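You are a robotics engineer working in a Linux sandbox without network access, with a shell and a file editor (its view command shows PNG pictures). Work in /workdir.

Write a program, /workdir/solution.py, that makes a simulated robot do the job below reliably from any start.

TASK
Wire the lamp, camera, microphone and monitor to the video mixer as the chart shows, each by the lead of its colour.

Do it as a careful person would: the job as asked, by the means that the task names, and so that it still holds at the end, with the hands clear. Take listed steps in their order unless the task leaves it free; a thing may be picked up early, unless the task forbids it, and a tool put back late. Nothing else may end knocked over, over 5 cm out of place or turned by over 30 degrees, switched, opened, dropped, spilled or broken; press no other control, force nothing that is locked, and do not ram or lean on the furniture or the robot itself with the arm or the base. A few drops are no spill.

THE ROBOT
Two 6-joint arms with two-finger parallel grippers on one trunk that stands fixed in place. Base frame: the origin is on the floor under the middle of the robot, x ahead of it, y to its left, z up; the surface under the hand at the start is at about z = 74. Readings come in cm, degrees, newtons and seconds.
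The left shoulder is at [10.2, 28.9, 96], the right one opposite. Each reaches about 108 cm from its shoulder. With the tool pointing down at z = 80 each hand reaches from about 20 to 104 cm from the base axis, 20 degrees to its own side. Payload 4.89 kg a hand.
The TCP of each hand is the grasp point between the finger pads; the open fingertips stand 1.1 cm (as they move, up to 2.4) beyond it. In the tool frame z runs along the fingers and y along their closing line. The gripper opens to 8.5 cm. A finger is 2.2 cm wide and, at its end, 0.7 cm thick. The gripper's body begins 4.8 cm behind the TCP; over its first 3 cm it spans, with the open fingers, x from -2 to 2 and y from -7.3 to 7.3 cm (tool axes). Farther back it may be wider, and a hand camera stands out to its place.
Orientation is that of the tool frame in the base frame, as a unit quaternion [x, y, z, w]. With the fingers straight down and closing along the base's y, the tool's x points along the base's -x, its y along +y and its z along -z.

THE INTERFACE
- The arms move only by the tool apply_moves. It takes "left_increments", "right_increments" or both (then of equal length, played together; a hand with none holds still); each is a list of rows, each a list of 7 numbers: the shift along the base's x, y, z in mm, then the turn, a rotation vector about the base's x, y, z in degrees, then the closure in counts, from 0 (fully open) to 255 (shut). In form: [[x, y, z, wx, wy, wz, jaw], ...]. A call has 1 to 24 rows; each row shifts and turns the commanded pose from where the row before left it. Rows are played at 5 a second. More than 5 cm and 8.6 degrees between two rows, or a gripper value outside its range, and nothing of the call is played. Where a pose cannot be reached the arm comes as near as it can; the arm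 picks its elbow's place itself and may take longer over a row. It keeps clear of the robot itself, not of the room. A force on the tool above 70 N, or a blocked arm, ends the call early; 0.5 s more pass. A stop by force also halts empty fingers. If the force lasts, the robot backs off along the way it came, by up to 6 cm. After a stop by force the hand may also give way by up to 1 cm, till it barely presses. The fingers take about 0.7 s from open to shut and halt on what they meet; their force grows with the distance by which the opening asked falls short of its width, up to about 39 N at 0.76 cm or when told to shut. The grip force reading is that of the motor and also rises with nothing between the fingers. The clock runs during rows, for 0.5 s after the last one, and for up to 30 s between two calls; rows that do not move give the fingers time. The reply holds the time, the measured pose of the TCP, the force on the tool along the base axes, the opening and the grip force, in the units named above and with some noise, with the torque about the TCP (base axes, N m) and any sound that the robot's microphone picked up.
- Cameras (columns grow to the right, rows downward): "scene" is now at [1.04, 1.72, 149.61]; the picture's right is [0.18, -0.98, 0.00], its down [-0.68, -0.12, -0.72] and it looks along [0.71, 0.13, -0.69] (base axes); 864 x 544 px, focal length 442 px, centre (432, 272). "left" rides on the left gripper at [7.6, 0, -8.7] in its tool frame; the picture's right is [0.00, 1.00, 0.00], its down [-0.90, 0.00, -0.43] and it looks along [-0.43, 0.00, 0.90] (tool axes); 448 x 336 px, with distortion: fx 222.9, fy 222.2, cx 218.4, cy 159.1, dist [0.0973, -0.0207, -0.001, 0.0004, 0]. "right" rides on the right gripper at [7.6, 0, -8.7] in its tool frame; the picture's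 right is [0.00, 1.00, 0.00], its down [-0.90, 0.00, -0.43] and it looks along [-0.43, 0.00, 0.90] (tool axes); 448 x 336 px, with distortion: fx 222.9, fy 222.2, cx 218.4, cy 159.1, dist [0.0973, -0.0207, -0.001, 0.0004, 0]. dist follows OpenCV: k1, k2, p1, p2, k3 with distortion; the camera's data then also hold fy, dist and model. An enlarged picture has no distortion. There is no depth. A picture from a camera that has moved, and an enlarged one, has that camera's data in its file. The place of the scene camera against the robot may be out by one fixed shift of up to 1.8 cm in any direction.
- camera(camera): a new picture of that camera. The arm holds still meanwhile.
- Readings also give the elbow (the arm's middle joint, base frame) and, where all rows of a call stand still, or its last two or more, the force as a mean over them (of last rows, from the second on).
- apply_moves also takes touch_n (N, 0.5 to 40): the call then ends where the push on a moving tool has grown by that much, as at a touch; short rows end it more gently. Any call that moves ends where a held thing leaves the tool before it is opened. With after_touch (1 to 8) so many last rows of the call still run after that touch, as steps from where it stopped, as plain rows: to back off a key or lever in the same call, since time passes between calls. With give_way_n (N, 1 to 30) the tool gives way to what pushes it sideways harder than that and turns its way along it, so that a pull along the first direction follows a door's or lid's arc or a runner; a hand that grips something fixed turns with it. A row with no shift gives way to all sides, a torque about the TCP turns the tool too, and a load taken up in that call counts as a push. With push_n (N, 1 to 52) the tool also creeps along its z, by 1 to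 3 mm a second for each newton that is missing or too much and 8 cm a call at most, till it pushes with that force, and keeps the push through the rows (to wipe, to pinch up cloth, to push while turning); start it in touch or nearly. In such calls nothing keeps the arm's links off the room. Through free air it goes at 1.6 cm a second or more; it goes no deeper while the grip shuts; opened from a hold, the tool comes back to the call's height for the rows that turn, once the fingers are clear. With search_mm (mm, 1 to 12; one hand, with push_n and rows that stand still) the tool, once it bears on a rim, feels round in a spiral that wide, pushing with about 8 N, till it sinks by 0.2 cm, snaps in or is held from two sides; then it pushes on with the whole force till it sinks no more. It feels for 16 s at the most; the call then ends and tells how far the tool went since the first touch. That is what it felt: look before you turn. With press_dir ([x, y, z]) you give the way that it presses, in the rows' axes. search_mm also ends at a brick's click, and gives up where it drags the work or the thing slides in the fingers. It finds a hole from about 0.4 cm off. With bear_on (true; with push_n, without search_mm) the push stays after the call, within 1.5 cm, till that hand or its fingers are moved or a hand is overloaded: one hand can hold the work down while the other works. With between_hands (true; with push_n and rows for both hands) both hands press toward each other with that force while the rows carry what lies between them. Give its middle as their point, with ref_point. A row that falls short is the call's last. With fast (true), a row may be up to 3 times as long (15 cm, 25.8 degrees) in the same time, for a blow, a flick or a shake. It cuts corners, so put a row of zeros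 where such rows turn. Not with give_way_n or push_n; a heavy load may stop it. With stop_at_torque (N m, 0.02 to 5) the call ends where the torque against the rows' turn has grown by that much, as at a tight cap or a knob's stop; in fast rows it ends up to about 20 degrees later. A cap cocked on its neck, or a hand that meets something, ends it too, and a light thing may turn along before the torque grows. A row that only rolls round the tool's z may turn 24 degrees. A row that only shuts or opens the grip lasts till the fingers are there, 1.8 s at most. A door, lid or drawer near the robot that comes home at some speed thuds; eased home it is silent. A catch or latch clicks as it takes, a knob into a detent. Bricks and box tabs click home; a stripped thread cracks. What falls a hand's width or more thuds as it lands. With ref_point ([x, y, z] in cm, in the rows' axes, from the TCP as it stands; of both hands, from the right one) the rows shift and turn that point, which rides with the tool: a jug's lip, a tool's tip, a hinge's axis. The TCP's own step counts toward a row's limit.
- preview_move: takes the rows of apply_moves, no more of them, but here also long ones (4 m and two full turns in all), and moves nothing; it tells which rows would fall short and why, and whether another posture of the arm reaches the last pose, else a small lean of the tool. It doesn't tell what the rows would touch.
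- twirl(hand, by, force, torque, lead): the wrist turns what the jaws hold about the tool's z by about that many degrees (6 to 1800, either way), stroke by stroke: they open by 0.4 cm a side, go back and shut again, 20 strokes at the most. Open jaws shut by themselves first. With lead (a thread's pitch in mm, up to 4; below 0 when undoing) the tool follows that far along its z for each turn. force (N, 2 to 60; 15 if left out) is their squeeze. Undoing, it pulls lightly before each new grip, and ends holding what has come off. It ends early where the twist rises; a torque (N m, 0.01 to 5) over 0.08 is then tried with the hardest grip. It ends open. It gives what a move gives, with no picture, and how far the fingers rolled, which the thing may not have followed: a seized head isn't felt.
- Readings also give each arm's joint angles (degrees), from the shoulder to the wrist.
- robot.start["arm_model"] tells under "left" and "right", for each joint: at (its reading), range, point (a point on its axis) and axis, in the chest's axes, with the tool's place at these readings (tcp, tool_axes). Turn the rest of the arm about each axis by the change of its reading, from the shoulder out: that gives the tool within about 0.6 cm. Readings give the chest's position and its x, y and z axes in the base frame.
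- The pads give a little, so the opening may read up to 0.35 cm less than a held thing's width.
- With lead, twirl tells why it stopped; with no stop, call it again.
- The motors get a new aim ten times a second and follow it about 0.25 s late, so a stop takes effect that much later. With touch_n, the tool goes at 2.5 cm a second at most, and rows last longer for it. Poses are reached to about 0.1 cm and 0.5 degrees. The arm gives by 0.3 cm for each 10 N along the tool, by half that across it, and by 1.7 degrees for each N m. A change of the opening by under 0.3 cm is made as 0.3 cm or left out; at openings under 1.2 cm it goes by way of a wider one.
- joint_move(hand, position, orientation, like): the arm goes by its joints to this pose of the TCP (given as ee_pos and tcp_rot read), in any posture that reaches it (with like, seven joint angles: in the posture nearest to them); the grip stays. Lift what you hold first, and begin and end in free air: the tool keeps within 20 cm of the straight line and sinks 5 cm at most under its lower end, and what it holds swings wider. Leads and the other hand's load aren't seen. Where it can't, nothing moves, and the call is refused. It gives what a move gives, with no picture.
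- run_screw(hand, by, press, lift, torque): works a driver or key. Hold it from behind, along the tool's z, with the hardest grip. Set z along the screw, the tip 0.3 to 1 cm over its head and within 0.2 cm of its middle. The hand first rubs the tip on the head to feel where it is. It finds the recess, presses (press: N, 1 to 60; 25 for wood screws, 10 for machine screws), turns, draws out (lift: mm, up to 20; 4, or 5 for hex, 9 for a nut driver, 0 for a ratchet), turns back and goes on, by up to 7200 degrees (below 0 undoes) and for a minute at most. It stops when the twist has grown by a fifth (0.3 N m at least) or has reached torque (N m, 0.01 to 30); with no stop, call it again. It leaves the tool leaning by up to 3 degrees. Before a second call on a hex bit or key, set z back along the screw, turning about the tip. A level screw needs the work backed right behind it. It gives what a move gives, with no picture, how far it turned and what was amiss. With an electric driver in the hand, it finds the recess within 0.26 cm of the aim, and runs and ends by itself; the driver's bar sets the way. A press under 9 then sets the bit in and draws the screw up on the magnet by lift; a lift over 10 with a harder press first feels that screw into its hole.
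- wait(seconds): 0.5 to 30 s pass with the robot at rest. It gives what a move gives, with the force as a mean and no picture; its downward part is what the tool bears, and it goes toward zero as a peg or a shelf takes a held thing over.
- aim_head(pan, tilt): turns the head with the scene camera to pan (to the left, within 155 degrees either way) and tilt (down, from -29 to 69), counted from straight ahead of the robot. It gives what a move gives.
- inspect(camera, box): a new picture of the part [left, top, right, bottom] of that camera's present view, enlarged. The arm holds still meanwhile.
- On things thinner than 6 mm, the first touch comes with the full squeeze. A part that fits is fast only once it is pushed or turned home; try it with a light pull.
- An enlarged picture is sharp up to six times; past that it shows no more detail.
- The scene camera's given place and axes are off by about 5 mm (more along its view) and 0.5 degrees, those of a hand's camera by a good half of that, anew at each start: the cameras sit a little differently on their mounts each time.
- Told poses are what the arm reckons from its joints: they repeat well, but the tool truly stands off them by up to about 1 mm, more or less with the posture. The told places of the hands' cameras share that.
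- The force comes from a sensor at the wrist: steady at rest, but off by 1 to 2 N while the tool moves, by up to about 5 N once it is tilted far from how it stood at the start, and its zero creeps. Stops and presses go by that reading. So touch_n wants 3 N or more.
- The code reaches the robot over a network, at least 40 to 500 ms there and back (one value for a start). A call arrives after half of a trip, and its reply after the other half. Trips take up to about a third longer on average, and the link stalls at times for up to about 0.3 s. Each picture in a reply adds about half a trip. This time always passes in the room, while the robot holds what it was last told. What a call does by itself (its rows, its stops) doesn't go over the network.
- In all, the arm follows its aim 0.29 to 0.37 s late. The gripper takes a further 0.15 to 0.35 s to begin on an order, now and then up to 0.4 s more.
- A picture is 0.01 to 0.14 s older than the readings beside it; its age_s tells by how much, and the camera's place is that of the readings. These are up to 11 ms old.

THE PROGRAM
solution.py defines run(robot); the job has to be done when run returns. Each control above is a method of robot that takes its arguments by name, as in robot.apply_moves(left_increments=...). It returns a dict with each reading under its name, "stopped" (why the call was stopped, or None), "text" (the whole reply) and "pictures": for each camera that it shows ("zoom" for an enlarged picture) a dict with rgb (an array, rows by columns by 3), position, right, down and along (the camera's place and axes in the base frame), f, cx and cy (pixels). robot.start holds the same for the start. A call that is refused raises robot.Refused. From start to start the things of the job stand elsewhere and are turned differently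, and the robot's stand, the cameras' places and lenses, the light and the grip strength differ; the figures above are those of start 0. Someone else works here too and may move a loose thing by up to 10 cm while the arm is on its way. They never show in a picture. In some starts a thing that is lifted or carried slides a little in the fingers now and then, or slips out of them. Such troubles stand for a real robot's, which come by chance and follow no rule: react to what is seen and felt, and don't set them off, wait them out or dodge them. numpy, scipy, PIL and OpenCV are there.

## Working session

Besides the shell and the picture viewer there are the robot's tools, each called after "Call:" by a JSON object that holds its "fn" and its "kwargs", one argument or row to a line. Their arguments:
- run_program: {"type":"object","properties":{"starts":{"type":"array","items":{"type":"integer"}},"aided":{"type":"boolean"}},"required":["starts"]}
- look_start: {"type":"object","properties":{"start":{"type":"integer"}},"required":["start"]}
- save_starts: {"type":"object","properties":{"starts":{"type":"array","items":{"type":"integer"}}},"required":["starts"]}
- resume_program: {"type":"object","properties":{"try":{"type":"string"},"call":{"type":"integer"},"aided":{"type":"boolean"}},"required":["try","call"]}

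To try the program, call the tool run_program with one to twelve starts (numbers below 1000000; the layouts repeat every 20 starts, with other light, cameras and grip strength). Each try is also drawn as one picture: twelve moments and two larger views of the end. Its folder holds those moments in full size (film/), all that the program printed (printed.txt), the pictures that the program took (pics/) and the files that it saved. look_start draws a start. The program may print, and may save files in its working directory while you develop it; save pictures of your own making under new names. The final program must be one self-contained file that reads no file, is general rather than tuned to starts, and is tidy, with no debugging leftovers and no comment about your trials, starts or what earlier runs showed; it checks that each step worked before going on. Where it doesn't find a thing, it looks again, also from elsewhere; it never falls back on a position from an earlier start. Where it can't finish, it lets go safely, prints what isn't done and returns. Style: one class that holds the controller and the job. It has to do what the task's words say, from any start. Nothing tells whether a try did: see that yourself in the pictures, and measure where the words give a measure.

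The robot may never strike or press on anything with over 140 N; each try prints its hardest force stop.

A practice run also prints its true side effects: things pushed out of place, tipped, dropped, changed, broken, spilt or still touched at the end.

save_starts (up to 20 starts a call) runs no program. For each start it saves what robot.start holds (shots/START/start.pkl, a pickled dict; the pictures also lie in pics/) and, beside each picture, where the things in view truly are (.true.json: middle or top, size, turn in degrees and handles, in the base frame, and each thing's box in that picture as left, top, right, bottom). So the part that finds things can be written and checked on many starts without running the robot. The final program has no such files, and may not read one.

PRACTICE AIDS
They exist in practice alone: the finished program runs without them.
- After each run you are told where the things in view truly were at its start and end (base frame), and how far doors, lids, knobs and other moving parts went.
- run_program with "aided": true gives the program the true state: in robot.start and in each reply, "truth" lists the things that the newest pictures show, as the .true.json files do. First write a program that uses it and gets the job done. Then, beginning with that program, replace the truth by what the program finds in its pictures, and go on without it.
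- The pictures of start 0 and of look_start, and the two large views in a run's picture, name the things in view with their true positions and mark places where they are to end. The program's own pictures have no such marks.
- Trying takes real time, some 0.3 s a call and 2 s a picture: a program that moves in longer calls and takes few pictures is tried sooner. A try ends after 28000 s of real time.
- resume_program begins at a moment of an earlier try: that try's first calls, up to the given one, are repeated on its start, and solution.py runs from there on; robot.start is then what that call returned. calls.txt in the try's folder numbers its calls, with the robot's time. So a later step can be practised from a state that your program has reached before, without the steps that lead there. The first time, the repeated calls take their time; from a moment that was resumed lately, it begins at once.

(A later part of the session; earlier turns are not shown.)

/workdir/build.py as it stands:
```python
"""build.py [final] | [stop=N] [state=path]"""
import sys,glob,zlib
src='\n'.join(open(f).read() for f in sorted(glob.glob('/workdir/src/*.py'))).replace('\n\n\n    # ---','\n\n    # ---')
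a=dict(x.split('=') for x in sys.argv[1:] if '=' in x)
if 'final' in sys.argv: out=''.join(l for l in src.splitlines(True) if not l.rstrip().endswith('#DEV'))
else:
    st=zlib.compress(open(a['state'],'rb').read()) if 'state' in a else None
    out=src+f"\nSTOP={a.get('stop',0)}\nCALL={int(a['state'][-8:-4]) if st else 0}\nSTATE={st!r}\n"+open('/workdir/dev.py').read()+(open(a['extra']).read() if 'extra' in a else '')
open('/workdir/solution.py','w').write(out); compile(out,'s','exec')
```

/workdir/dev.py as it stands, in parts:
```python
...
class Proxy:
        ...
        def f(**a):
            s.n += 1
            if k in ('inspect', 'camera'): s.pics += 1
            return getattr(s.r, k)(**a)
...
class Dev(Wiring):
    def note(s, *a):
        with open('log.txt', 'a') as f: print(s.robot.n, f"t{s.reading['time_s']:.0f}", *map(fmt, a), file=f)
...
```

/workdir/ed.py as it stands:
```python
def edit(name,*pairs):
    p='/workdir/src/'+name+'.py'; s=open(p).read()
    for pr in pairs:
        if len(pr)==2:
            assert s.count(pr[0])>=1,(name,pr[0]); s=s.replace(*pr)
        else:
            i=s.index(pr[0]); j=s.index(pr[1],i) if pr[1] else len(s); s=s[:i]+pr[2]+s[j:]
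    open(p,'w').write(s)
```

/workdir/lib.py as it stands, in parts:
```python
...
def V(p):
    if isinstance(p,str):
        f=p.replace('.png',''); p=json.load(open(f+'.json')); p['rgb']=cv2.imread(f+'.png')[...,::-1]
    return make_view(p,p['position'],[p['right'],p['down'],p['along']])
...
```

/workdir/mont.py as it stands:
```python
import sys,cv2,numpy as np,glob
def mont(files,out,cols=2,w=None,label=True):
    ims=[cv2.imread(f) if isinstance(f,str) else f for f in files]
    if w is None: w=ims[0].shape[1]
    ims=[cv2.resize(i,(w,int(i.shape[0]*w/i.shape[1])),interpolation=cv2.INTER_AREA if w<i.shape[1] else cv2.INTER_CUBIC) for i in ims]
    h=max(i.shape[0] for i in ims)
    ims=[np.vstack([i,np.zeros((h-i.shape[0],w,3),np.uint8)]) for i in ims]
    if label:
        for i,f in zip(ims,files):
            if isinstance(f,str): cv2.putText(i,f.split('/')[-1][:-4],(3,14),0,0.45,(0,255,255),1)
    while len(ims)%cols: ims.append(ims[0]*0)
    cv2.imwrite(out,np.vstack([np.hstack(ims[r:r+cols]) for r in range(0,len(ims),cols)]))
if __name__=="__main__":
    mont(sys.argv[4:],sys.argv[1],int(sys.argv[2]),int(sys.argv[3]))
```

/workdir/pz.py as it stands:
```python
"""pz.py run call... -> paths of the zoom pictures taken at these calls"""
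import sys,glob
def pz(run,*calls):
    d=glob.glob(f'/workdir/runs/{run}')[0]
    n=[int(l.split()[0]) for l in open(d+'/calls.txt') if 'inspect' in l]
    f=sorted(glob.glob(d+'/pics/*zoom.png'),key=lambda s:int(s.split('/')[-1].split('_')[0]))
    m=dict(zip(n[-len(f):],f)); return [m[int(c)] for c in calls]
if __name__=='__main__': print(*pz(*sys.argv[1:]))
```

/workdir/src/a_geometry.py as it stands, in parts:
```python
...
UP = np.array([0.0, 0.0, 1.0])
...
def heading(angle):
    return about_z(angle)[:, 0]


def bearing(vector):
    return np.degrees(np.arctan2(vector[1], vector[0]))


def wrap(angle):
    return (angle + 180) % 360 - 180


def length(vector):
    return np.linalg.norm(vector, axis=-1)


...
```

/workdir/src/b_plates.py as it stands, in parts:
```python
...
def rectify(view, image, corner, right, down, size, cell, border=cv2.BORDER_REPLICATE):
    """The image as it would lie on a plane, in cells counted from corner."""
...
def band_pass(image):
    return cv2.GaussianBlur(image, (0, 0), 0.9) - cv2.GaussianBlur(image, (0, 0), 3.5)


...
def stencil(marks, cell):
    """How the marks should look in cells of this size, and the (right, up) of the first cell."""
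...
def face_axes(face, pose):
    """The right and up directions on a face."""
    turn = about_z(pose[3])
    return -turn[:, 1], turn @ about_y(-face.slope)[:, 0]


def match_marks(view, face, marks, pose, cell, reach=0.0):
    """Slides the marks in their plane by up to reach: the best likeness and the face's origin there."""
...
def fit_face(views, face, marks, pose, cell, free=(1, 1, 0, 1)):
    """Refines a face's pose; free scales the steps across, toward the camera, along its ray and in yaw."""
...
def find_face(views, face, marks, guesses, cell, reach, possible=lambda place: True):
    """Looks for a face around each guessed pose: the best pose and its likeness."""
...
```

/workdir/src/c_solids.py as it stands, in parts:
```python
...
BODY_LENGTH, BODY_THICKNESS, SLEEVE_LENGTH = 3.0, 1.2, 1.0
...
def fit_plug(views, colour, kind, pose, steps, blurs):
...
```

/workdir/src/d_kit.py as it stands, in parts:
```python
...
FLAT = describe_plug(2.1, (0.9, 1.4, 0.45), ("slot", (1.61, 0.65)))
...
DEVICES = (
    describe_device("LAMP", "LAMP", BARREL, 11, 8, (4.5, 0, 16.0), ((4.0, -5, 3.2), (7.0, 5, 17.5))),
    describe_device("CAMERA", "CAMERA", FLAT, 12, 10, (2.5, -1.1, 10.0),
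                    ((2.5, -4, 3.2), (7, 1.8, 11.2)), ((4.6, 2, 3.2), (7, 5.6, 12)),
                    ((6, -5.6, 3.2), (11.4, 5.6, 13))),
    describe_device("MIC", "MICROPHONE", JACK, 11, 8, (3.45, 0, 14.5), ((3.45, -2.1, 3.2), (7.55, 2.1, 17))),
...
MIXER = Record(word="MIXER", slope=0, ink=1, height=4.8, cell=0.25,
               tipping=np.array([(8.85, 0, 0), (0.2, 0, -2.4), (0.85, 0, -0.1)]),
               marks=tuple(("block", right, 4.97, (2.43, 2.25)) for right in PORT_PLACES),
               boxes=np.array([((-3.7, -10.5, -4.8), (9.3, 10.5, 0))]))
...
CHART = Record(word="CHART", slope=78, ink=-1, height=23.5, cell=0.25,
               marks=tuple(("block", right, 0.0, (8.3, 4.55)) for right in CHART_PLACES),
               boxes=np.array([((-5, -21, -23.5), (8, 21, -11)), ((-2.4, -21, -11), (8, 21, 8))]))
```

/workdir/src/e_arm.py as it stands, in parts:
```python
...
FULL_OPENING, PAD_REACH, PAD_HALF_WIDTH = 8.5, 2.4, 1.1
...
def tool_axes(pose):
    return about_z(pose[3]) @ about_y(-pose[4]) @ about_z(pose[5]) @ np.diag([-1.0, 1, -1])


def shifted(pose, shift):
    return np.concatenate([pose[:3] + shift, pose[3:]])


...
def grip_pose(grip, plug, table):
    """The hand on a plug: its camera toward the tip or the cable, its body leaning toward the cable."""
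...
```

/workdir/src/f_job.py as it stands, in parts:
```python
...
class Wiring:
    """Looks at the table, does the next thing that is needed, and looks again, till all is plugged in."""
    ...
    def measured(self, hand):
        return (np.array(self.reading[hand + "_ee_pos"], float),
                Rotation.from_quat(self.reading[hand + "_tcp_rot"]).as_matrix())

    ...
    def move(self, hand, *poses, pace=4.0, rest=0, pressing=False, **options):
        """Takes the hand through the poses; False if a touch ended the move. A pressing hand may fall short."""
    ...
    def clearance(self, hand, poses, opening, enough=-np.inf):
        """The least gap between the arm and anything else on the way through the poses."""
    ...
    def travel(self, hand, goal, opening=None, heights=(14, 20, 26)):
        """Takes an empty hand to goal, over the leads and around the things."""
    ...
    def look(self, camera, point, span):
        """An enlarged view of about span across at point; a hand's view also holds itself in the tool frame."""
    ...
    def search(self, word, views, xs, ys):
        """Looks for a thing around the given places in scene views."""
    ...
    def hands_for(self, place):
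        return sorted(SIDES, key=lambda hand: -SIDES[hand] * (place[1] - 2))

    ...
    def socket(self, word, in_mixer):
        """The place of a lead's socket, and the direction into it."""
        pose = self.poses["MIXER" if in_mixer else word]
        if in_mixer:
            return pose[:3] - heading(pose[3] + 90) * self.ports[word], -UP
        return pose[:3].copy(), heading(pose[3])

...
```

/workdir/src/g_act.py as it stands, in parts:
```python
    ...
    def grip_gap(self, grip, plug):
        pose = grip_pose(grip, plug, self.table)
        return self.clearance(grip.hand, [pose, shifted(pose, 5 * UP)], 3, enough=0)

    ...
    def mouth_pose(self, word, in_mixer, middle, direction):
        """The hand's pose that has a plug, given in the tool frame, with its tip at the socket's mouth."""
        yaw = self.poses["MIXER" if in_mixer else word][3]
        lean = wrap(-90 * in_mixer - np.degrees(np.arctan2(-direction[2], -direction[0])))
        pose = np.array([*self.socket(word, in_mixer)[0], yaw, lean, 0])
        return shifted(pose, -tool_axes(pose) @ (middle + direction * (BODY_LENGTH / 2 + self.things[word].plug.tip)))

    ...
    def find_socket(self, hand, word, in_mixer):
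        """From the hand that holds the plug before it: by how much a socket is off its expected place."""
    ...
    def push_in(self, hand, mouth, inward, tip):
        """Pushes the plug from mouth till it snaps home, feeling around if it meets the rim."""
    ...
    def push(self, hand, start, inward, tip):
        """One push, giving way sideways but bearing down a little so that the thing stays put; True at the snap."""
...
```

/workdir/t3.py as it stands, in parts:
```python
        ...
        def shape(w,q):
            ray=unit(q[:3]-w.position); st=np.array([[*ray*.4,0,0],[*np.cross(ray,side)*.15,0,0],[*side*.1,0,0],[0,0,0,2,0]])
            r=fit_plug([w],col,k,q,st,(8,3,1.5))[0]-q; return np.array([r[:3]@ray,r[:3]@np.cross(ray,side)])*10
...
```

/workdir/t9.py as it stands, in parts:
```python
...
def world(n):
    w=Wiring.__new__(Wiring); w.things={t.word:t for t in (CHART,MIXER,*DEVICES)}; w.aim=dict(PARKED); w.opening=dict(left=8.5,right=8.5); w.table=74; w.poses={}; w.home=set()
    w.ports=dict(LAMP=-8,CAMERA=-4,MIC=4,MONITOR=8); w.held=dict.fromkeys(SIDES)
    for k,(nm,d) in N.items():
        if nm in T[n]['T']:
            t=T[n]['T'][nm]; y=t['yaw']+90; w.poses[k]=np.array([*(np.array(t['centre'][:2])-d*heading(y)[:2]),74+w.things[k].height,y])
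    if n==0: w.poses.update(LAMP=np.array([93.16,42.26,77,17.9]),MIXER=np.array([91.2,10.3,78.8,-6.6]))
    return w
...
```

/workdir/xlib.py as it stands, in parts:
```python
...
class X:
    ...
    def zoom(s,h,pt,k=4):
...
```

```bash
cd /workdir && python - <<'EOF'
from ed import edit
edit('e_arm',("def jaw_counts",'''def rolled(pose, angle):
    """A forward leaning pose, turned about the level line along its yaw."""
    axes = Rotation.from_rotvec(heading(pose[3]) * angle, degrees=True).as_matrix() @ tool_axes(pose)
    lean = np.degrees(np.arccos(-axes[2, 2]))
    return np.array([*pose[:3], bearing(axes[:, 2]), lean, -bearing(axes[2] * (-1, 1, 1))])


def jaw_counts'''))
edit('g_act',("    def mouth_pose","    def find_socket",'''    def mouth_pose(self, word, in_mixer, grip, middle, direction):
        """The hand's pose that has a plug, given in the tool frame, with its tip at the socket's mouth."""
        yaw = self.poses["MIXER" if in_mixer else word][3]
        lean = wrap(-90 * in_mixer - np.degrees(np.arctan2(-direction[2], -direction[0])))
        pose = np.array([*self.socket(word, in_mixer)[0], yaw, lean, 0])
        if grip.roll:
            pose = rolled(pose, grip.roll)
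        return shifted(pose, -tool_axes(pose) @ (middle + direction * (BODY_LENGTH / 2 + self.things[word].plug.tip)))

    def plugging_grips(self, word, in_mixer, plug):
        """For each hand, the best grip with which a plug can be both taken up and put into its socket."""
        place, inward = self.socket(word, in_mixer)
        leans = (34, 40, 28) if in_mixer else (20, 12, 30, 4, 38)
        rolls = (0,) if in_mixer or self.things[word].plug is FLAT else (0, 15, -15, 28, -28)
        for hand in self.hands_for((place + plug[:3]) / 2):
            grips = [Record(hand=hand, toward_tip=in_mixer, lean=lean, floor=0.15) for lean in leans]
            grips = [grip for grip in grips if self.grip_gap(grip, plug) > 0.9]
            for need, roll, grip in product((0.4, 0), rolls, grips):
                grip.roll, pose = roll, grip_pose(grip, plug, self.table)
                axes = tool_axes(pose)
                mouth = self.mouth_pose(word, in_mixer, grip, (plug[:3] - pose[:3]) @ axes, heading(plug[3]) @ axes)
                if self.clearance(hand, [shifted(mouth, -2 * inward), shifted(mouth, inward)], 2) > need:
                    yield grip
                    break

'''),("self.mouth_pose(word, in_mixer, hold.place","self.mouth_pose(word, in_mixer, grip, hold.place"),("self.mouth_pose(word, in_mixer, *self","self.mouth_pose(word, in_mixer, grip, *self"))
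EOF
cat > t10.py <<'EOF'
from t9 import *
p=np.array([1,2,3,18,20,0.]); print(rolled(p,15), np.abs(tool_axes(rolled(p,15))-Rotation.from_rotvec(heading(18)*15,degrees=True).as_matrix()@tool_axes(p)).max())
for n,word,mx in ((0,'LAMP',0),(17,'LAMP',0),(3,'LAMP',0),(3,'MIC',0),(3,'CAMERA',0),(3,'MONITOR',0),(0,'LAMP',1),(0,'MONITOR',1),(14,'MONITOR',1),(14,'CAMERA',1)):
    w=world(n); place,inward=w.socket(word,mx); hand=w.hands_for(place)[0]
    for roll in (0,-15,-28) if n in (0,17) and not mx else (0,):
        r=[]
        for lean in (28,34,40) if mx else (4,12,20,30,38):
            g=Record(hand=hand,toward_tip=mx,lean=lean,floor=.15,roll=roll)
            plug=np.array([70,place[1],74.6,180*mx,0]); pose=grip_pose(g,plug,74); axes=tool_axes(pose)
            m=w.mouth_pose(word,mx,g,(plug[:3]-pose[:3])@axes,heading(plug[3])@axes); r.append(w.clearance(hand,[shifted(m,k*inward) for k in (1,-2)],2))
        print(n,word,mx,roll,np.round(r,1))
EOF
python t10.py
```

```text
[  1.     2.     3.    53.42  24.81 -38.08] 2.220446049250313e-16
0 LAMP 0 0 [-0.6 -0.6 -0.5 -0.5 -0.3]
0 LAMP 0 -15 [-0.   0.8  1.3  1.7  1.7]
0 LAMP 0 -28 [0.1 0.8 1.3 1.7 2. ]
17 LAMP 0 0 [-0.7 -0.7 -0.7  0.6  0.9]
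17 LAMP 0 -15 [-0.   0.8  1.3  1.7  2. ]
17 LAMP 0 -28 [0.1 0.8 1.3 1.7 2. ]
3 LAMP 0 0 [-0.   0.9  1.3  1.7  2. ]
3 MIC 0 0 [-0.2  1.3  1.7  2.1  2.4]
3 CAMERA 0 0 [-1.   0.6  1.2  1.6  1.9]
3 MONITOR 0 0 [0.3 0.8 1.2 1.6 1.9]
0 LAMP 1 0 [0.8 0.7 0.6]
0 MONITOR 1 0 [1.5 1.8 2. ]
14 MONITOR 1 0 [1.5 1.8 2. ]
14 CAMERA 1 0 [1.5 1.8 2. ]
```

```bash
cd /workdir && sed -i 's/product((0.4, 0), rolls, grips)/product((0.5, 0, -0.7), rolls, grips)/' src/g_act.py && d=runs/022_start327; grep -vE "weak|lead |sight|search|words|mount" $d/log.txt | cut -c1-190 | tail -75; ls $d/sv*
```

```text
210 t364 socket MONITOR True [0.2 -0.08 0] 0.94
211 t366 try 0 0
217 t372 snap 0.29:4 0.36:7 0.49:9 0.59:12 0.64:13 0.99:11 [-0.1 1.8 10.7] [-0.1 -0.03 0]
223 t381 STEP connect MIC True [63.76 -12.55 74.65 188.85 0] <right True 28 0.15>
227 t390 pick MIC <right True 28 0.15> [63.5 -12.52 74.65 190.57 0] [-0.26 0.03 0 1.72 0] 0.60
230 t393 held 1.18 [-0.04 -0.01 0 0 0] 0.45 [-0.02 0 2.44] [-1.5 0.6 0.9]
232 t397 slide [-0.04 0 0 0 0] 0.38
233 t397 socket MIC True [0.28 0 0] 0.95
234 t400 try 0 0
236 t402 miss 0.11:6 0.12:11 [-1.1 -1.3 10.6] [0 0 0]
238 t405 try 0 2
240 t407 miss 0.13:8 0.15:11 [-0.4 -0.1 11] [0 0 0]
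242 t410 try 0 -2
252 t419 miss 0.20:5 0.48:5 0.53:8 0.60:11 0.80:12 0.81:15 0.83:19 0.85:22 0.84:27 0.86:30 [-2.1 -1.8 30.4] [-0.19 -0.09 0]
254 t422 try 0 4
256 t425 miss 0.12:5 0.14:8 [-0.3 -1.3 8.5] [0 0 0]
258 t428 try 0 -4
268 t437 miss 0.35:3 0.48:5 0.54:8 0.61:11 0.78:11 0.80:16 0.82:20 0.83:24 0.84:27 0.86:31 [-0.7 0.6 30.8] [0.01 -0.05 0]
270 t440 try 1.60 0
272 t443 miss 0.11:7 0.12:11 [-3.3 -1 11] [0 0 0]
274 t445 try -1.60 0
276 t448 miss 0.11:8 0.12:12 [-0.2 -0.7 11.5] [0 0 0]
278 t450 try 0 6
280 t453 miss 0.12:7 0.14:11 [-2.5 -1.1 11.1] [0 0 0]
282 t456 try 0 -6
283 t457 miss 0.11:9 [-0.2 -0.9 8.7] [0 0 0]
284 t458 TROUBLE the plug did not go in
292 t472 STEP connect MIC True [65.13 -12 74.65 207.92 0] <left True 34 0.15>
296 t482 pick MIC <left True 34 0.15> [64.41 -11.91 74.65 221.1 0] [-0.72 0.09 0 13.19 0] 0.34
299 t486 held 1.26 [0.02 0.02 0 0 0] 0.46 [-0.15 0 2.54] [-0.2 -1.6 0.2]
301 t490 slide [-0.03 0 0 0 0] 0.45
302 t490 socket MIC True [0.16 -0 0] 0.93
303 t492 try 0 0
306 t496 miss 0.29:4 0.30:7 0.32:10 [-1.4 1.6 9.6] [-0.02 0.01 0]
308 t498 try 0 2
311 t502 miss 0.30:4 0.32:7 0.33:11 [-3.3 1.6 10.8] [-0 0.01 0]
313 t504 try 0 -2
316 t508 miss 0.30:5 0.31:7 0.33:12 [-1.3 1.8 11.9] [-0.01 -0.01 0]
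318 t510 try 0 4
321 t514 miss 0.26:4 0.29:7 0.31:10 [0 0.9 10.4] [0.01 0.02 0]
323 t516 try 0 -4
326 t519 miss 0.27:4 0.28:7 0.30:12 [-1.7 1.6 12.3] [-0.01 0.01 0]
328 t522 try 1.60 0
331 t525 miss 0.26:4 0.29:9 0.31:12 [-0.9 2 11.9] [-0.02 0.05 0]
333 t528 try -1.60 0
336 t531 miss 0.29:4 0.31:7 0.33:10 [-1.5 1.6 10] [-0.01 0.01 0]
338 t534 try 0 6
341 t537 miss 0.31:4 0.33:7 0.35:11 [-0.6 0.8 10.7] [0 0.01 0]
343 t540 try 0 -6
353 t550 miss 0.47:5 0.48:3 0.49:8 0.51:11 0.53:14 0.57:17 0.60:20 0.63:24 0.72:28 0.77:30 [-2.3 0.6 29.7] [-0.14 0.1 0]
354 t552 TROUBLE the plug did not go in
362 t567 STEP connect CAMERA True [64.67 30.4 74.65 177.44 0] <left True 28 0.15>
366 t577 pick CAMERA <left True 28 0.15> [64.58 30.37 74.65 177.54 0] [-0.09 -0.03 0 0.11 0] 0.62
369 t581 held 2.11 [-0.04 0 0 0 0] 0.39 [0.04 0 2.48] [-0.6 -0.9 -0.2]
371 t586 slide [-0.03 0 0 0 0] 0.33
372 t586 socket CAMERA True [0.32 -0 0] 0.80
373 t588 try 0 0
375 t590 miss 0.14:7 0.16:10 [-3.5 0.6 10] [0 0 0]
377 t593 try 0 2
378 t594 miss 0.09:9 [-0.2 0 8.7] [0 0 0]
380 t597 try 0 -2
386 t603 snap 0.28:5 0.34:8 0.49:10 0.54:12 0.64:15 1.02:12 [0.3 -0.1 12.4] [-0.08 -0.03 0]
392 t612 track LAMP 0.31 [0.42 -1.45 0 9.25]
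392 t612 STEP connect MIC True [67.31 -10.16 74.65 230.92 0] <right True 34 0.15>
396 t622 pick MIC <right True 34 0.15> [66.43 -10.03 74.65 247.29 0] [-0.88 0.13 0 16.37 0] 0.25
396 t622 TROUBLE the yellow plug is not where it was seen
399 t627 STEP connect MIC True [67.3 -10.15 74.65 230.64 0] <right True 34 0.15>
403 t636 pick MIC <right True 34 0.15> [66.49 -10.03 74.65 253.92 0] [-0.8 0.13 0 23.28 0] 0.24
403 t636 TROUBLE the yellow plug is not where it was seen
406 t641 STEP connect MIC True [67.29 -10.15 74.65 230.57 0] <right True 34 0.15>
410 t650 pick MIC <right True 34 0.15> [66.5 -10.05 74.65 253.9 0] [-0.8 0.1 0 23.33 0] 0.24
410 t650 TROUBLE the yellow plug is not where it was seen
413 t655 STEP connect MIC True [67.31 -10.15 74.65 230.58 0] <left True 34 0.15>
417 t664 pick MIC <left True 34 0.15> [66.69 -10 74.65 243.96 0] [-0.62 0.15 0 13.37 0] 0.20
417 t664 TROUBLE the yellow plug is not where it was seen
runs/022_start327/sv_0032.jpg
runs/022_start327/sv_0072.jpg
runs/022_start327/sv_0093.jpg
runs/022_start327/sv_0116.jpg
runs/022_start327/sv_0142.jpg
runs/022_start327/sv_0169.jpg
runs/022_start327/sv_0200.jpg
runs/022_start327/sv_0223.jpg
runs/022_start327/sv_0292.jpg
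runs/022_start327/sv_0362.jpg
runs/022_start327/sv_0392.jpg
runs/022_start327/sv_0399.jpg
runs/022_start327/sv_0406.jpg
runs/022_start327/sv_0413.jpg
runs/022_start327/sv_0420.jpg
```

```bash
cd /workdir && python mont.py my/a.png 4 400 $(python pz.py 022_start327 227 230 232 233 296 299 301 302 396 417) runs/022_start327/sv_0223.jpg runs/022_start327/sv_0392.jpg
```

```text
(no output)
```

View /workdir/my/a.png

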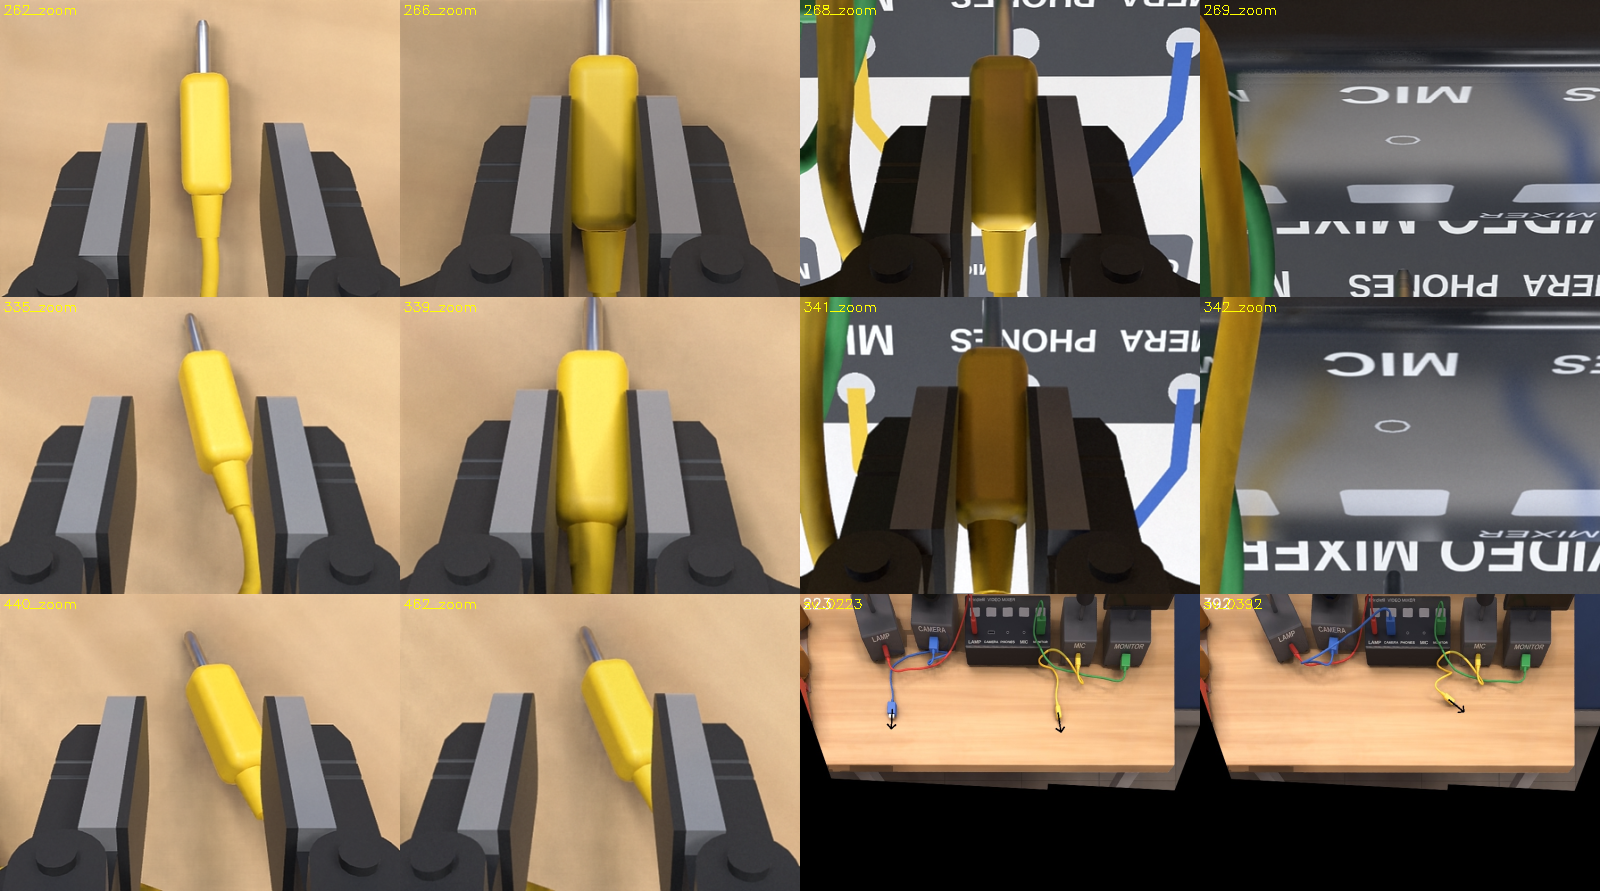

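```bash
cd /workdir && for d in runs/022_*; do awk '/ socket /{s=$4" "$5" "$6" "$7" "$8} / pick /{p=$4" "$5" "$6" "$7} / try /{t=$4","$5} / snap /{ $1="";$2="";$3=""; if (p ~ /MIC/) print p, "|", s, "|", t, $0}' $d/log.txt | cut -c1-200; done; d=runs/022_start334; grep -n "2.18:9" -B5 $d/log.txt | cut -c1-220; n=$(grep "2.18:9" $d/log.txt | cut -d' ' -f1); awk -v n=$n '$1>=n-3 && $1<=n+2' $d/moves.txt | cut -c1-170
```

```text
MIC <left False 20 | MIC False [0 0 -0.04] | 0,0    0.38:4 0.68:2 0.82:6 0.90:9 1.01:12 1.41:7 [-7.2 0.4 2.6] [-0 0.09 -0]
MIC <left True 34 | MIC True [0.04 -0 0] | 0,0    0.30:3 0.43:5 0.76:3 0.82:6 0.87:8 0.93:11 1.01:13 1.43:10 [1.2 -2.5 10.1] [0.01 0 0]
MIC <right False 20 | MIC False [-0 0.04 0.04] | 0,0    0.30:4 0.59:4 0.66:9 0.85:12 0.91:14 1.27:11 [-10.7 -0.2 3.7] [0 -0.09 -0.02]
MIC <right True 34 | MIC True [0.2 -0 0] | 0,2    0.29:4 0.34:7 0.62:6 0.63:9 0.64:14 0.71:16 0.76:18 0.87:22 0.94:23 1.39:20 [-2.3 0.9 20.4] [-0.2 -0.1 0]
MIC <right False 20 | MIC False [0 0 0] | 0,0    0.40:2 0.69:3 0.75:4 0.86:8 0.97:12 1.24:8 1.43:11 [-11 -1 3.8] [0 -0.04 -0.04]
MIC <right True 28 | MIC True [-0.04 -0 0] | 0,0    0.29:2 0.39:5 0.72:4 0.80:7 0.89:10 0.98:13 1.36:10 [0 -0.5 9.6] [0.11 -0.02 0]
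MIC <left False 20 | MIC False [0 0 0] | 0,0    0.39:5 0.71:2 0.81:5 0.94:9 1.03:13 1.41:7 [-7.4 1 0.7] [0 0.08 -0.09]
MIC <left True 34 | MIC True [0.12 -0.04 0] | 0,0    0.38:4 0.53:6 0.81:5 0.88:7 0.96:9 1.01:12 1.09:14 1.48:11 [1.2 -1.1 11.1] [-0.01 0.07 0]
MIC <right False 20 | MIC False [0 0 -0.04] | 0,0    0.39:4 0.66:3 0.72:6 0.84:9 0.94:13 1.32:8 1.55:9 [-9.1 0.2 3.5] [0 -0.02 0.02]
MIC <right False 20 | MIC False [0 0 -0.04] | 0,0    0.38:3 0.53:6 0.82:5 0.94:9 1.04:12 1.42:7 [-7.2 -0.3 3.1] [0 -0.02 -0.07]
MIC <right True 34 | MIC True [0.12 0 0] | 0,0    0.32:5 0.63:2 0.74:5 0.79:8 0.88:10 0.92:12 1.38:9 [0.3 -0.3 8.6] [0.09 -0.02 0]
MIC <right False 20 | MIC False [-0 -0.04 -0.04] | 0,0    0.43:3 0.70:1 0.81:4 0.93:8 1.02:11 1.27:12 1.66:7 [-7.2 0.3 2.6] [-0 -0.05 -0.11]
MIC <right True 34 | MIC True [0.16 -0 0] | 0,0    0.43:4 0.52:5 0.86:3 0.92:6 0.97:9 1.02:11 1.10:14 1.53:9 [1 0.7 9.3] [0.01 -0 0]
46-65 t130 pick MIC <right False 20 0.15> [68.44 -0.64 74.58 167.84 0] [-0.14 0 0 -0.12 0] 0.49
47-68 t134 held 1.20 [-0.04 0.01 0 0 0] 0.37 [0.12 -0 2.35] [0.2 -0.7 -1.2]
48-71 t142 slide [0.01 0 0.01 0 0] 0.34
49-72 t142 socket MIC False [0 0 -0.04] 0.67
50-73 t145 try 0 0
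51:83 t155 miss 0.37:1 0.57:5 0.85:3 0.92:7 1.03:12 1.10:16 1.28:17 1.54:17 1.72:16 2.18:9 [-8.8 0.8 1.6] [-0 -0.11 -0.11]
80 r [78.2 -11.4 79 -0.4 20.1 0] dev [-0.54 0.11 0.08] [-0.2 0.7 0] F [-18 0 5]
81 r [78.5 -11.4 79.1 -0.4 20.1 0] dev [-0.5 0.15 0.09] [-0.2 0.8 0] F [-18 1 5]
82 r [78.7 -11.4 79.1 -0.4 20.1 0] dev [-0.54 0.15 0.05] [-0.2 0.9 0] F [-17 2 2]
83 r [78.9 -11.4 79.1 -0.4 20.1 0] dev [-0.3 0.15 0.05] [-0.2 0.6 0] F [-10 2 2]
84 r [76 -11.3 79.2 -0.4 20.1 0] dev [0.04 -0.02 0.01] [-0.1 -0 0.1] F [1 2 0]
```

```bash
cd /workdir && python - <<'EOF'
from ed import edit
edit('e_arm',("def jaw_counts",'''def tilted(pose, point, angle):
    """The pose with its lean changed by angle, about a point."""
    turned = pose + (0, 0, 0, 0, angle, 0)
    turned[:3] = point + tool_axes(turned) @ tool_axes(pose).T @ (pose[:3] - point)
    return turned


def jaw_counts'''),
("    c, s = np.cos(np.radians(grip.lean))","    pose = unwound",'''    lean = grip.lean - plug[4]
    c, s = np.cos(np.radians(lean)), np.sin(np.radians(lean))
    ahead = min(1.25 - PAD_REACH * s - PAD_HALF_WIDTH * c, -PAD_REACH * s)
    place = plug[:3] + ahead * heading(plug[3])
    height = max(table, plug[2] - 0.8) + grip.floor + PAD_REACH * c + PAD_HALF_WIDTH * abs(s)
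    yaw, lean = (plug[3] + 180, -lean) if grip.toward_tip else (plug[3], lean)
'''))
edit('g_act',("    def pick(self","        pose = grip_pose(grip, seen",'''    def measure_plug(self, word, plug, grip):
        """A plug's pose as seen from beside it and above it; its cable may prop it up."""
        hand, kind, colour = grip.hand, self.things[word].plug, self.colours[word]
        above = shifted(grip_pose(grip, plug, self.table), 5 * UP)
        beside = max((shifted(above, 6 * heading(plug[3] + turn) + UP) for turn in (90, -90, 50, -50, 130, -130)),
                     key=lambda pose: min(2.0, self.clearance(hand, [pose], 5)))
        views = []
        for pose in (beside, above):
            self.travel(hand, pose, 5, (0, 14) if views else (14, 20, 26))
            views.append(self.look(hand, plug[:3], 10))
        flat, _ = fit_plug(views[1:], colour, kind, [*plug[:2], self.table + BODY_THICKNESS / 2, plug[3], 0],
                           (0.3, 0.3, 0, 8, 0), (10, 4, 1.5))
        propped, score = fit_plug(views, colour, kind, flat, (0.2, 0.2, 0.3, 5, 8), (10, 4, 1.5))
        self.note('pick', word, grip, flat - plug, 'propped', propped - flat, score)  #DEV
        if score < 0.3:
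            raise RuntimeError(f"the {colour} plug is not where it was seen")
        return flat if abs(propped[4]) < 2.5 and propped[2] - flat[2] < 0.25 else propped

    def pick(self, word, plug, grip):
        """Grips a plug and notes how it sits in the hand."""
        hand, kind, colour = grip.hand, self.things[word].plug, self.colours[word]
        seen = self.measure_plug(word, plug, grip)
'''),
("        if abs(pose[3] - self.aim[hand][3]) > 90:","        width = self.set_jaw",'''        if self.grip_gap(grip, seen) < 0.2:
            raise RuntimeError(f"no room for the fingers at the {colour} plug")
        self.travel(hand, shifted(pose, 2.5 * UP), kind.width + 0.8, (0, 14, 20))
        self.held[hand] = hold = Record(word=word, taken_at=pose)
        self.move(hand, pose, pace=1.0, rest=1)
'''),
("    def push_in","    def push(self",'''    def push_in(self, hand, mouth, place, inward, tip):
        """Pushes the plug from mouth till it snaps home: elsewhere if it meets the rim, tilted if it jams."""
        across = tool_axes(mouth)[:, 1]
        for a, b in ((0, 0), (0, 2), (0, -2), (0, 4), (0, -4), (1.6, 0), (-1.6, 0), (0, 6), (0, -6)):
            for tilt in np.copysign(1, b) * np.array((0, 5, -5, 10)):
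                start = shifted(tilted(mouth, place, tilt), 0.1 * (a * across + b * np.cross(inward, across)))
                self.move(hand, shifted(start, -0.4 * inward), pace=0.8, rest=2)
                self.note('try', a, b, tilt)  #DEV
                if self.push(hand, start, inward, tip):
                    return
                sunk = (self.measured(hand)[0] - start[:3]) @ inward
                self.move(hand, shifted(start, -0.4 * inward), pace=0.8, rest=1)
                if sunk > tip + 0.2:
                    raise RuntimeError("the socket gave way before the plug was in")
                if sunk < 0.45:
                    break
        raise RuntimeError("the plug did not go in")

'''),
("""            if push > (8 if on_rim else 28) or sunk > tip + 0.35:
""","""            sliding = sunk > tip + (0.35 if push > 13 else 1.0)
            if push > (8 if on_rim else 26) or sliding:
"""),("tip + 1.8, 0.22","tip + 2.0, 0.22"))
EOF
grep search runs/022_start331/log.txt; python mont.py my/a.png 2 800 $(ls runs/022_start331/pics/*zoom.png | sed -n '4p;7p')
```

```text
3 t6 search CHART [101.05 7.41 97.5 2.3] 0.78
6 t6 search MIXER [81.07 5.82 78.8 0.48] 0.98
6 t6 search CAMERA [78.21 24.3 77 1.77] 0.79
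6 t6 search MONITOR [71.49 1.77 77 -0.04] 0.55
6 t6 search MIC [79.14 -11.54 77 0.4] 0.73
6 t6 search LAMP [78.71 37.77 77 -2.71] 0.81
11 t6 search MONITOR [82.14 -27.48 77 -0.61] 0.59
16 t6 search MONITOR [102.13 60.96 77 -2.61] 0.60
21 t6 search MONITOR [70.92 0.69 77 -1.39] 0.54
```

View /workdir/my/a.png

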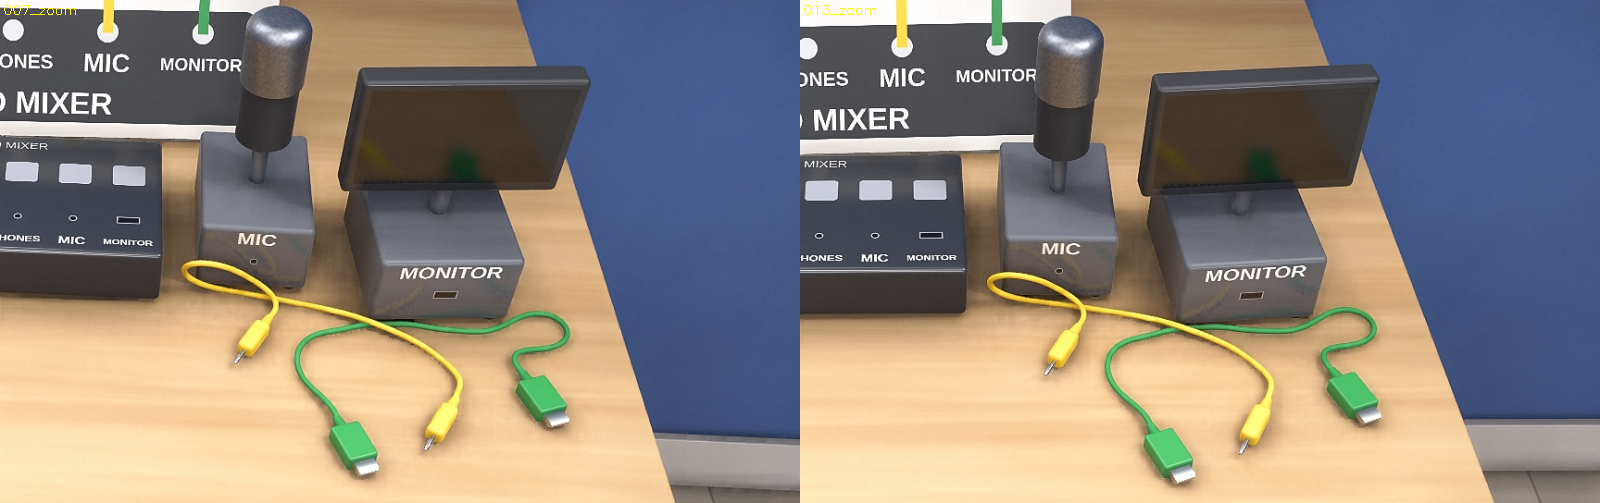

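```bash
cd /workdir && cat > t11.py <<'EOF'
from lib import *
fs=sorted(glob.glob('runs/022_start331/pics/*zoom.png')); v=V(fs[3]); th=DEVICES[3]
for x in (72,75,78):
  print([ (round(l,2),p.round(1).tolist()) for yaw in (-10,0,10) for l,p in [match_marks(v,th,th.marks,np.array([x,-25,77,yaw]),.13,3)]])
p,l=find_face([v],th,th.marks,[np.array([76,-25,77,4.])],.13,2); print(p,l)
pat,(left,top)=stencil(th.marks,.13); r,u=face_axes(th,p)
s=rectify(v,v.white,p[:3]+r*left+u*top,r,-u,pat.shape[::-1],.13); n=lambda a:cv2.resize(np.uint8(255*(a-a.min())/(np.ptp(a))),None,fx=8,fy=8,interpolation=cv2.INTER_NEAREST)
cv2.imwrite('my/a.png',np.hstack([n(s),n(band_pass(s)),n(pat)]))
EOF
python t11.py; grep -h "search" runs/02*/log.txt runs/019*/log.txt | awk '$1<8{a[$4]=a[$4]" "$NF} END{for(k in a) print k,a[k]}'
```

```text
[(0.26, [71.9, -25.5, 74.8]), (0.26, [72.0, -27.9, 76.4]), (0.22, [72.4, -27.4, 77.8])]
[(0.19, [74.5, -27.9, 78.8]), (0.5, [75.0, -24.5, 78.4]), (0.44, [74.9, -24.5, 78.6])]
[(0.37, [78.4, -22.6, 80.0]), (0.55, [78.0, -25.5, 75.7]), (0.31, [78.1, -25.6, 75.6])]
[ 76.59 -25.02  77.     4.56] 0.7885832786560059
CHART  0.84 0.82 0.81 0.81 0.82 0.76 0.78 0.83 0.81 0.83 0.79 0.82 0.81 0.82
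MONITOR  0.83 0.82 0.82 0.84 0.79 0.83 0.55 0.85 0.84 0.81 0.81 0.84 0.85 0.83
MIC  0.78 0.78 0.77 0.81 0.75 0.81 0.73 0.80 0.83 0.77 0.82 0.81 0.82 0.79
MIXER  0.99 0.99 0.98 0.99 0.98 0.97 0.98 0.99 0.99 0.99 0.98 0.99 0.99 0.99
CAMERA  0.83 0.83 0.83 0.85 0.80 0.83 0.79 0.83 0.85 0.84 0.84 0.85 0.84 0.84
LAMP  0.79 0.79 0.81 0.82 0.78 0.81 0.81 0.83 0.81 0.79 0.83 0.82 0.83 0.82
```

```bash
cd /workdir && python - <<'EOF'
from ed import edit
edit('b_plates',("    found.sort(key","    return max(fits",'''    distinct = []
    for _, view, pose in sorted(found, key=lambda f: -f[0]):
        if len(distinct) < 6 and sum(length(pose[:3] - other[:3]) < 2 for _, other in distinct) < 2:
            distinct.append((view, pose))
    fits = [fit_face([view], face, marks, pose, cell) for view, pose in distinct]
'''))
edit('f_job',("        yaws = range(-30, 31, 10) if thing.slope == 90 else range(-25, 26, 5)\n",""),
("        guesses = [np.array([x, y, self.table + thing.height, yaw]) for x, y, yaw in product(xs, ys, yaws)]","        guesses = [np.array(guess) for guess in product(xs, ys, [self.table + thing.height], range(-35, 36, 5))]"),
("range(66, 97, 6)","range(66, 99, 4)"),("np.array([-7, 0, 7])","np.arange(-8, 9, 4)"))
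edit('g_act',("""        mouth = shifted(mouth, self.find_socket(hand, word, in_mixer))
        self.push_in(hand, mouth, inward,""","""        offset = self.find_socket(hand, word, in_mixer)
        self.push_in(hand, shifted(mouth, offset), place + offset, inward,"""),("hold, inward = self.held[hand], self.socket(word, in_mixer)[1]","hold, (place, inward) = self.held[hand], self.socket(word, in_mixer)"))
EOF
cat > t11.py <<'EOF'
from lib import *
import sys
for d in sorted(glob.glob('runs/022_*'))[::3]:
    fs=sorted(glob.glob(d+'/pics/*zoom.png')); w=Wiring.__new__(Wiring); w.things={t.word:t for t in (CHART,MIXER,*DEVICES)}; w.table=74; w.poses={}; o=[]; w.note=lambda *a:o.append((a[1][:3],round(a[3],2))); t=time.time()
    w.search('CHART',[V(fs[0])],range(88,121,8),range(-21,28,16)); vs=[V(f) for f in fs[1:4]]
    for k in list(w.things)[1:]: w.search(k,vs,range(66,99,4),range(-34,48,16))
    print(d,o,time.time()-t)
EOF
python t11.py; python build.py
```

```text
runs/022_start320 [('CHA', np.float64(0.84)), ('MIX', np.float64(0.99)), ('LAM', np.float64(0.79)), ('CAM', np.float64(0.83)), ('MIC', np.float64(0.78)), ('MON', np.float64(0.83))] 18.948787927627563
runs/022_start324 [('CHA', np.float64(0.81)), ('MIX', np.float64(0.99)), ('LAM', np.float64(0.82)), ('CAM', np.float64(0.85)), ('MIC', np.float64(0.81)), ('MON', np.float64(0.84))] 20.784610271453857
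runs/022_start331 [('CHA', np.float64(0.78)), ('MIX', np.float64(0.98)), ('LAM', np.float64(0.81)), ('CAM', np.float64(0.79)), ('MIC', np.float64(0.73)), ('MON', np.float64(0.79))] 18.720948219299316
```

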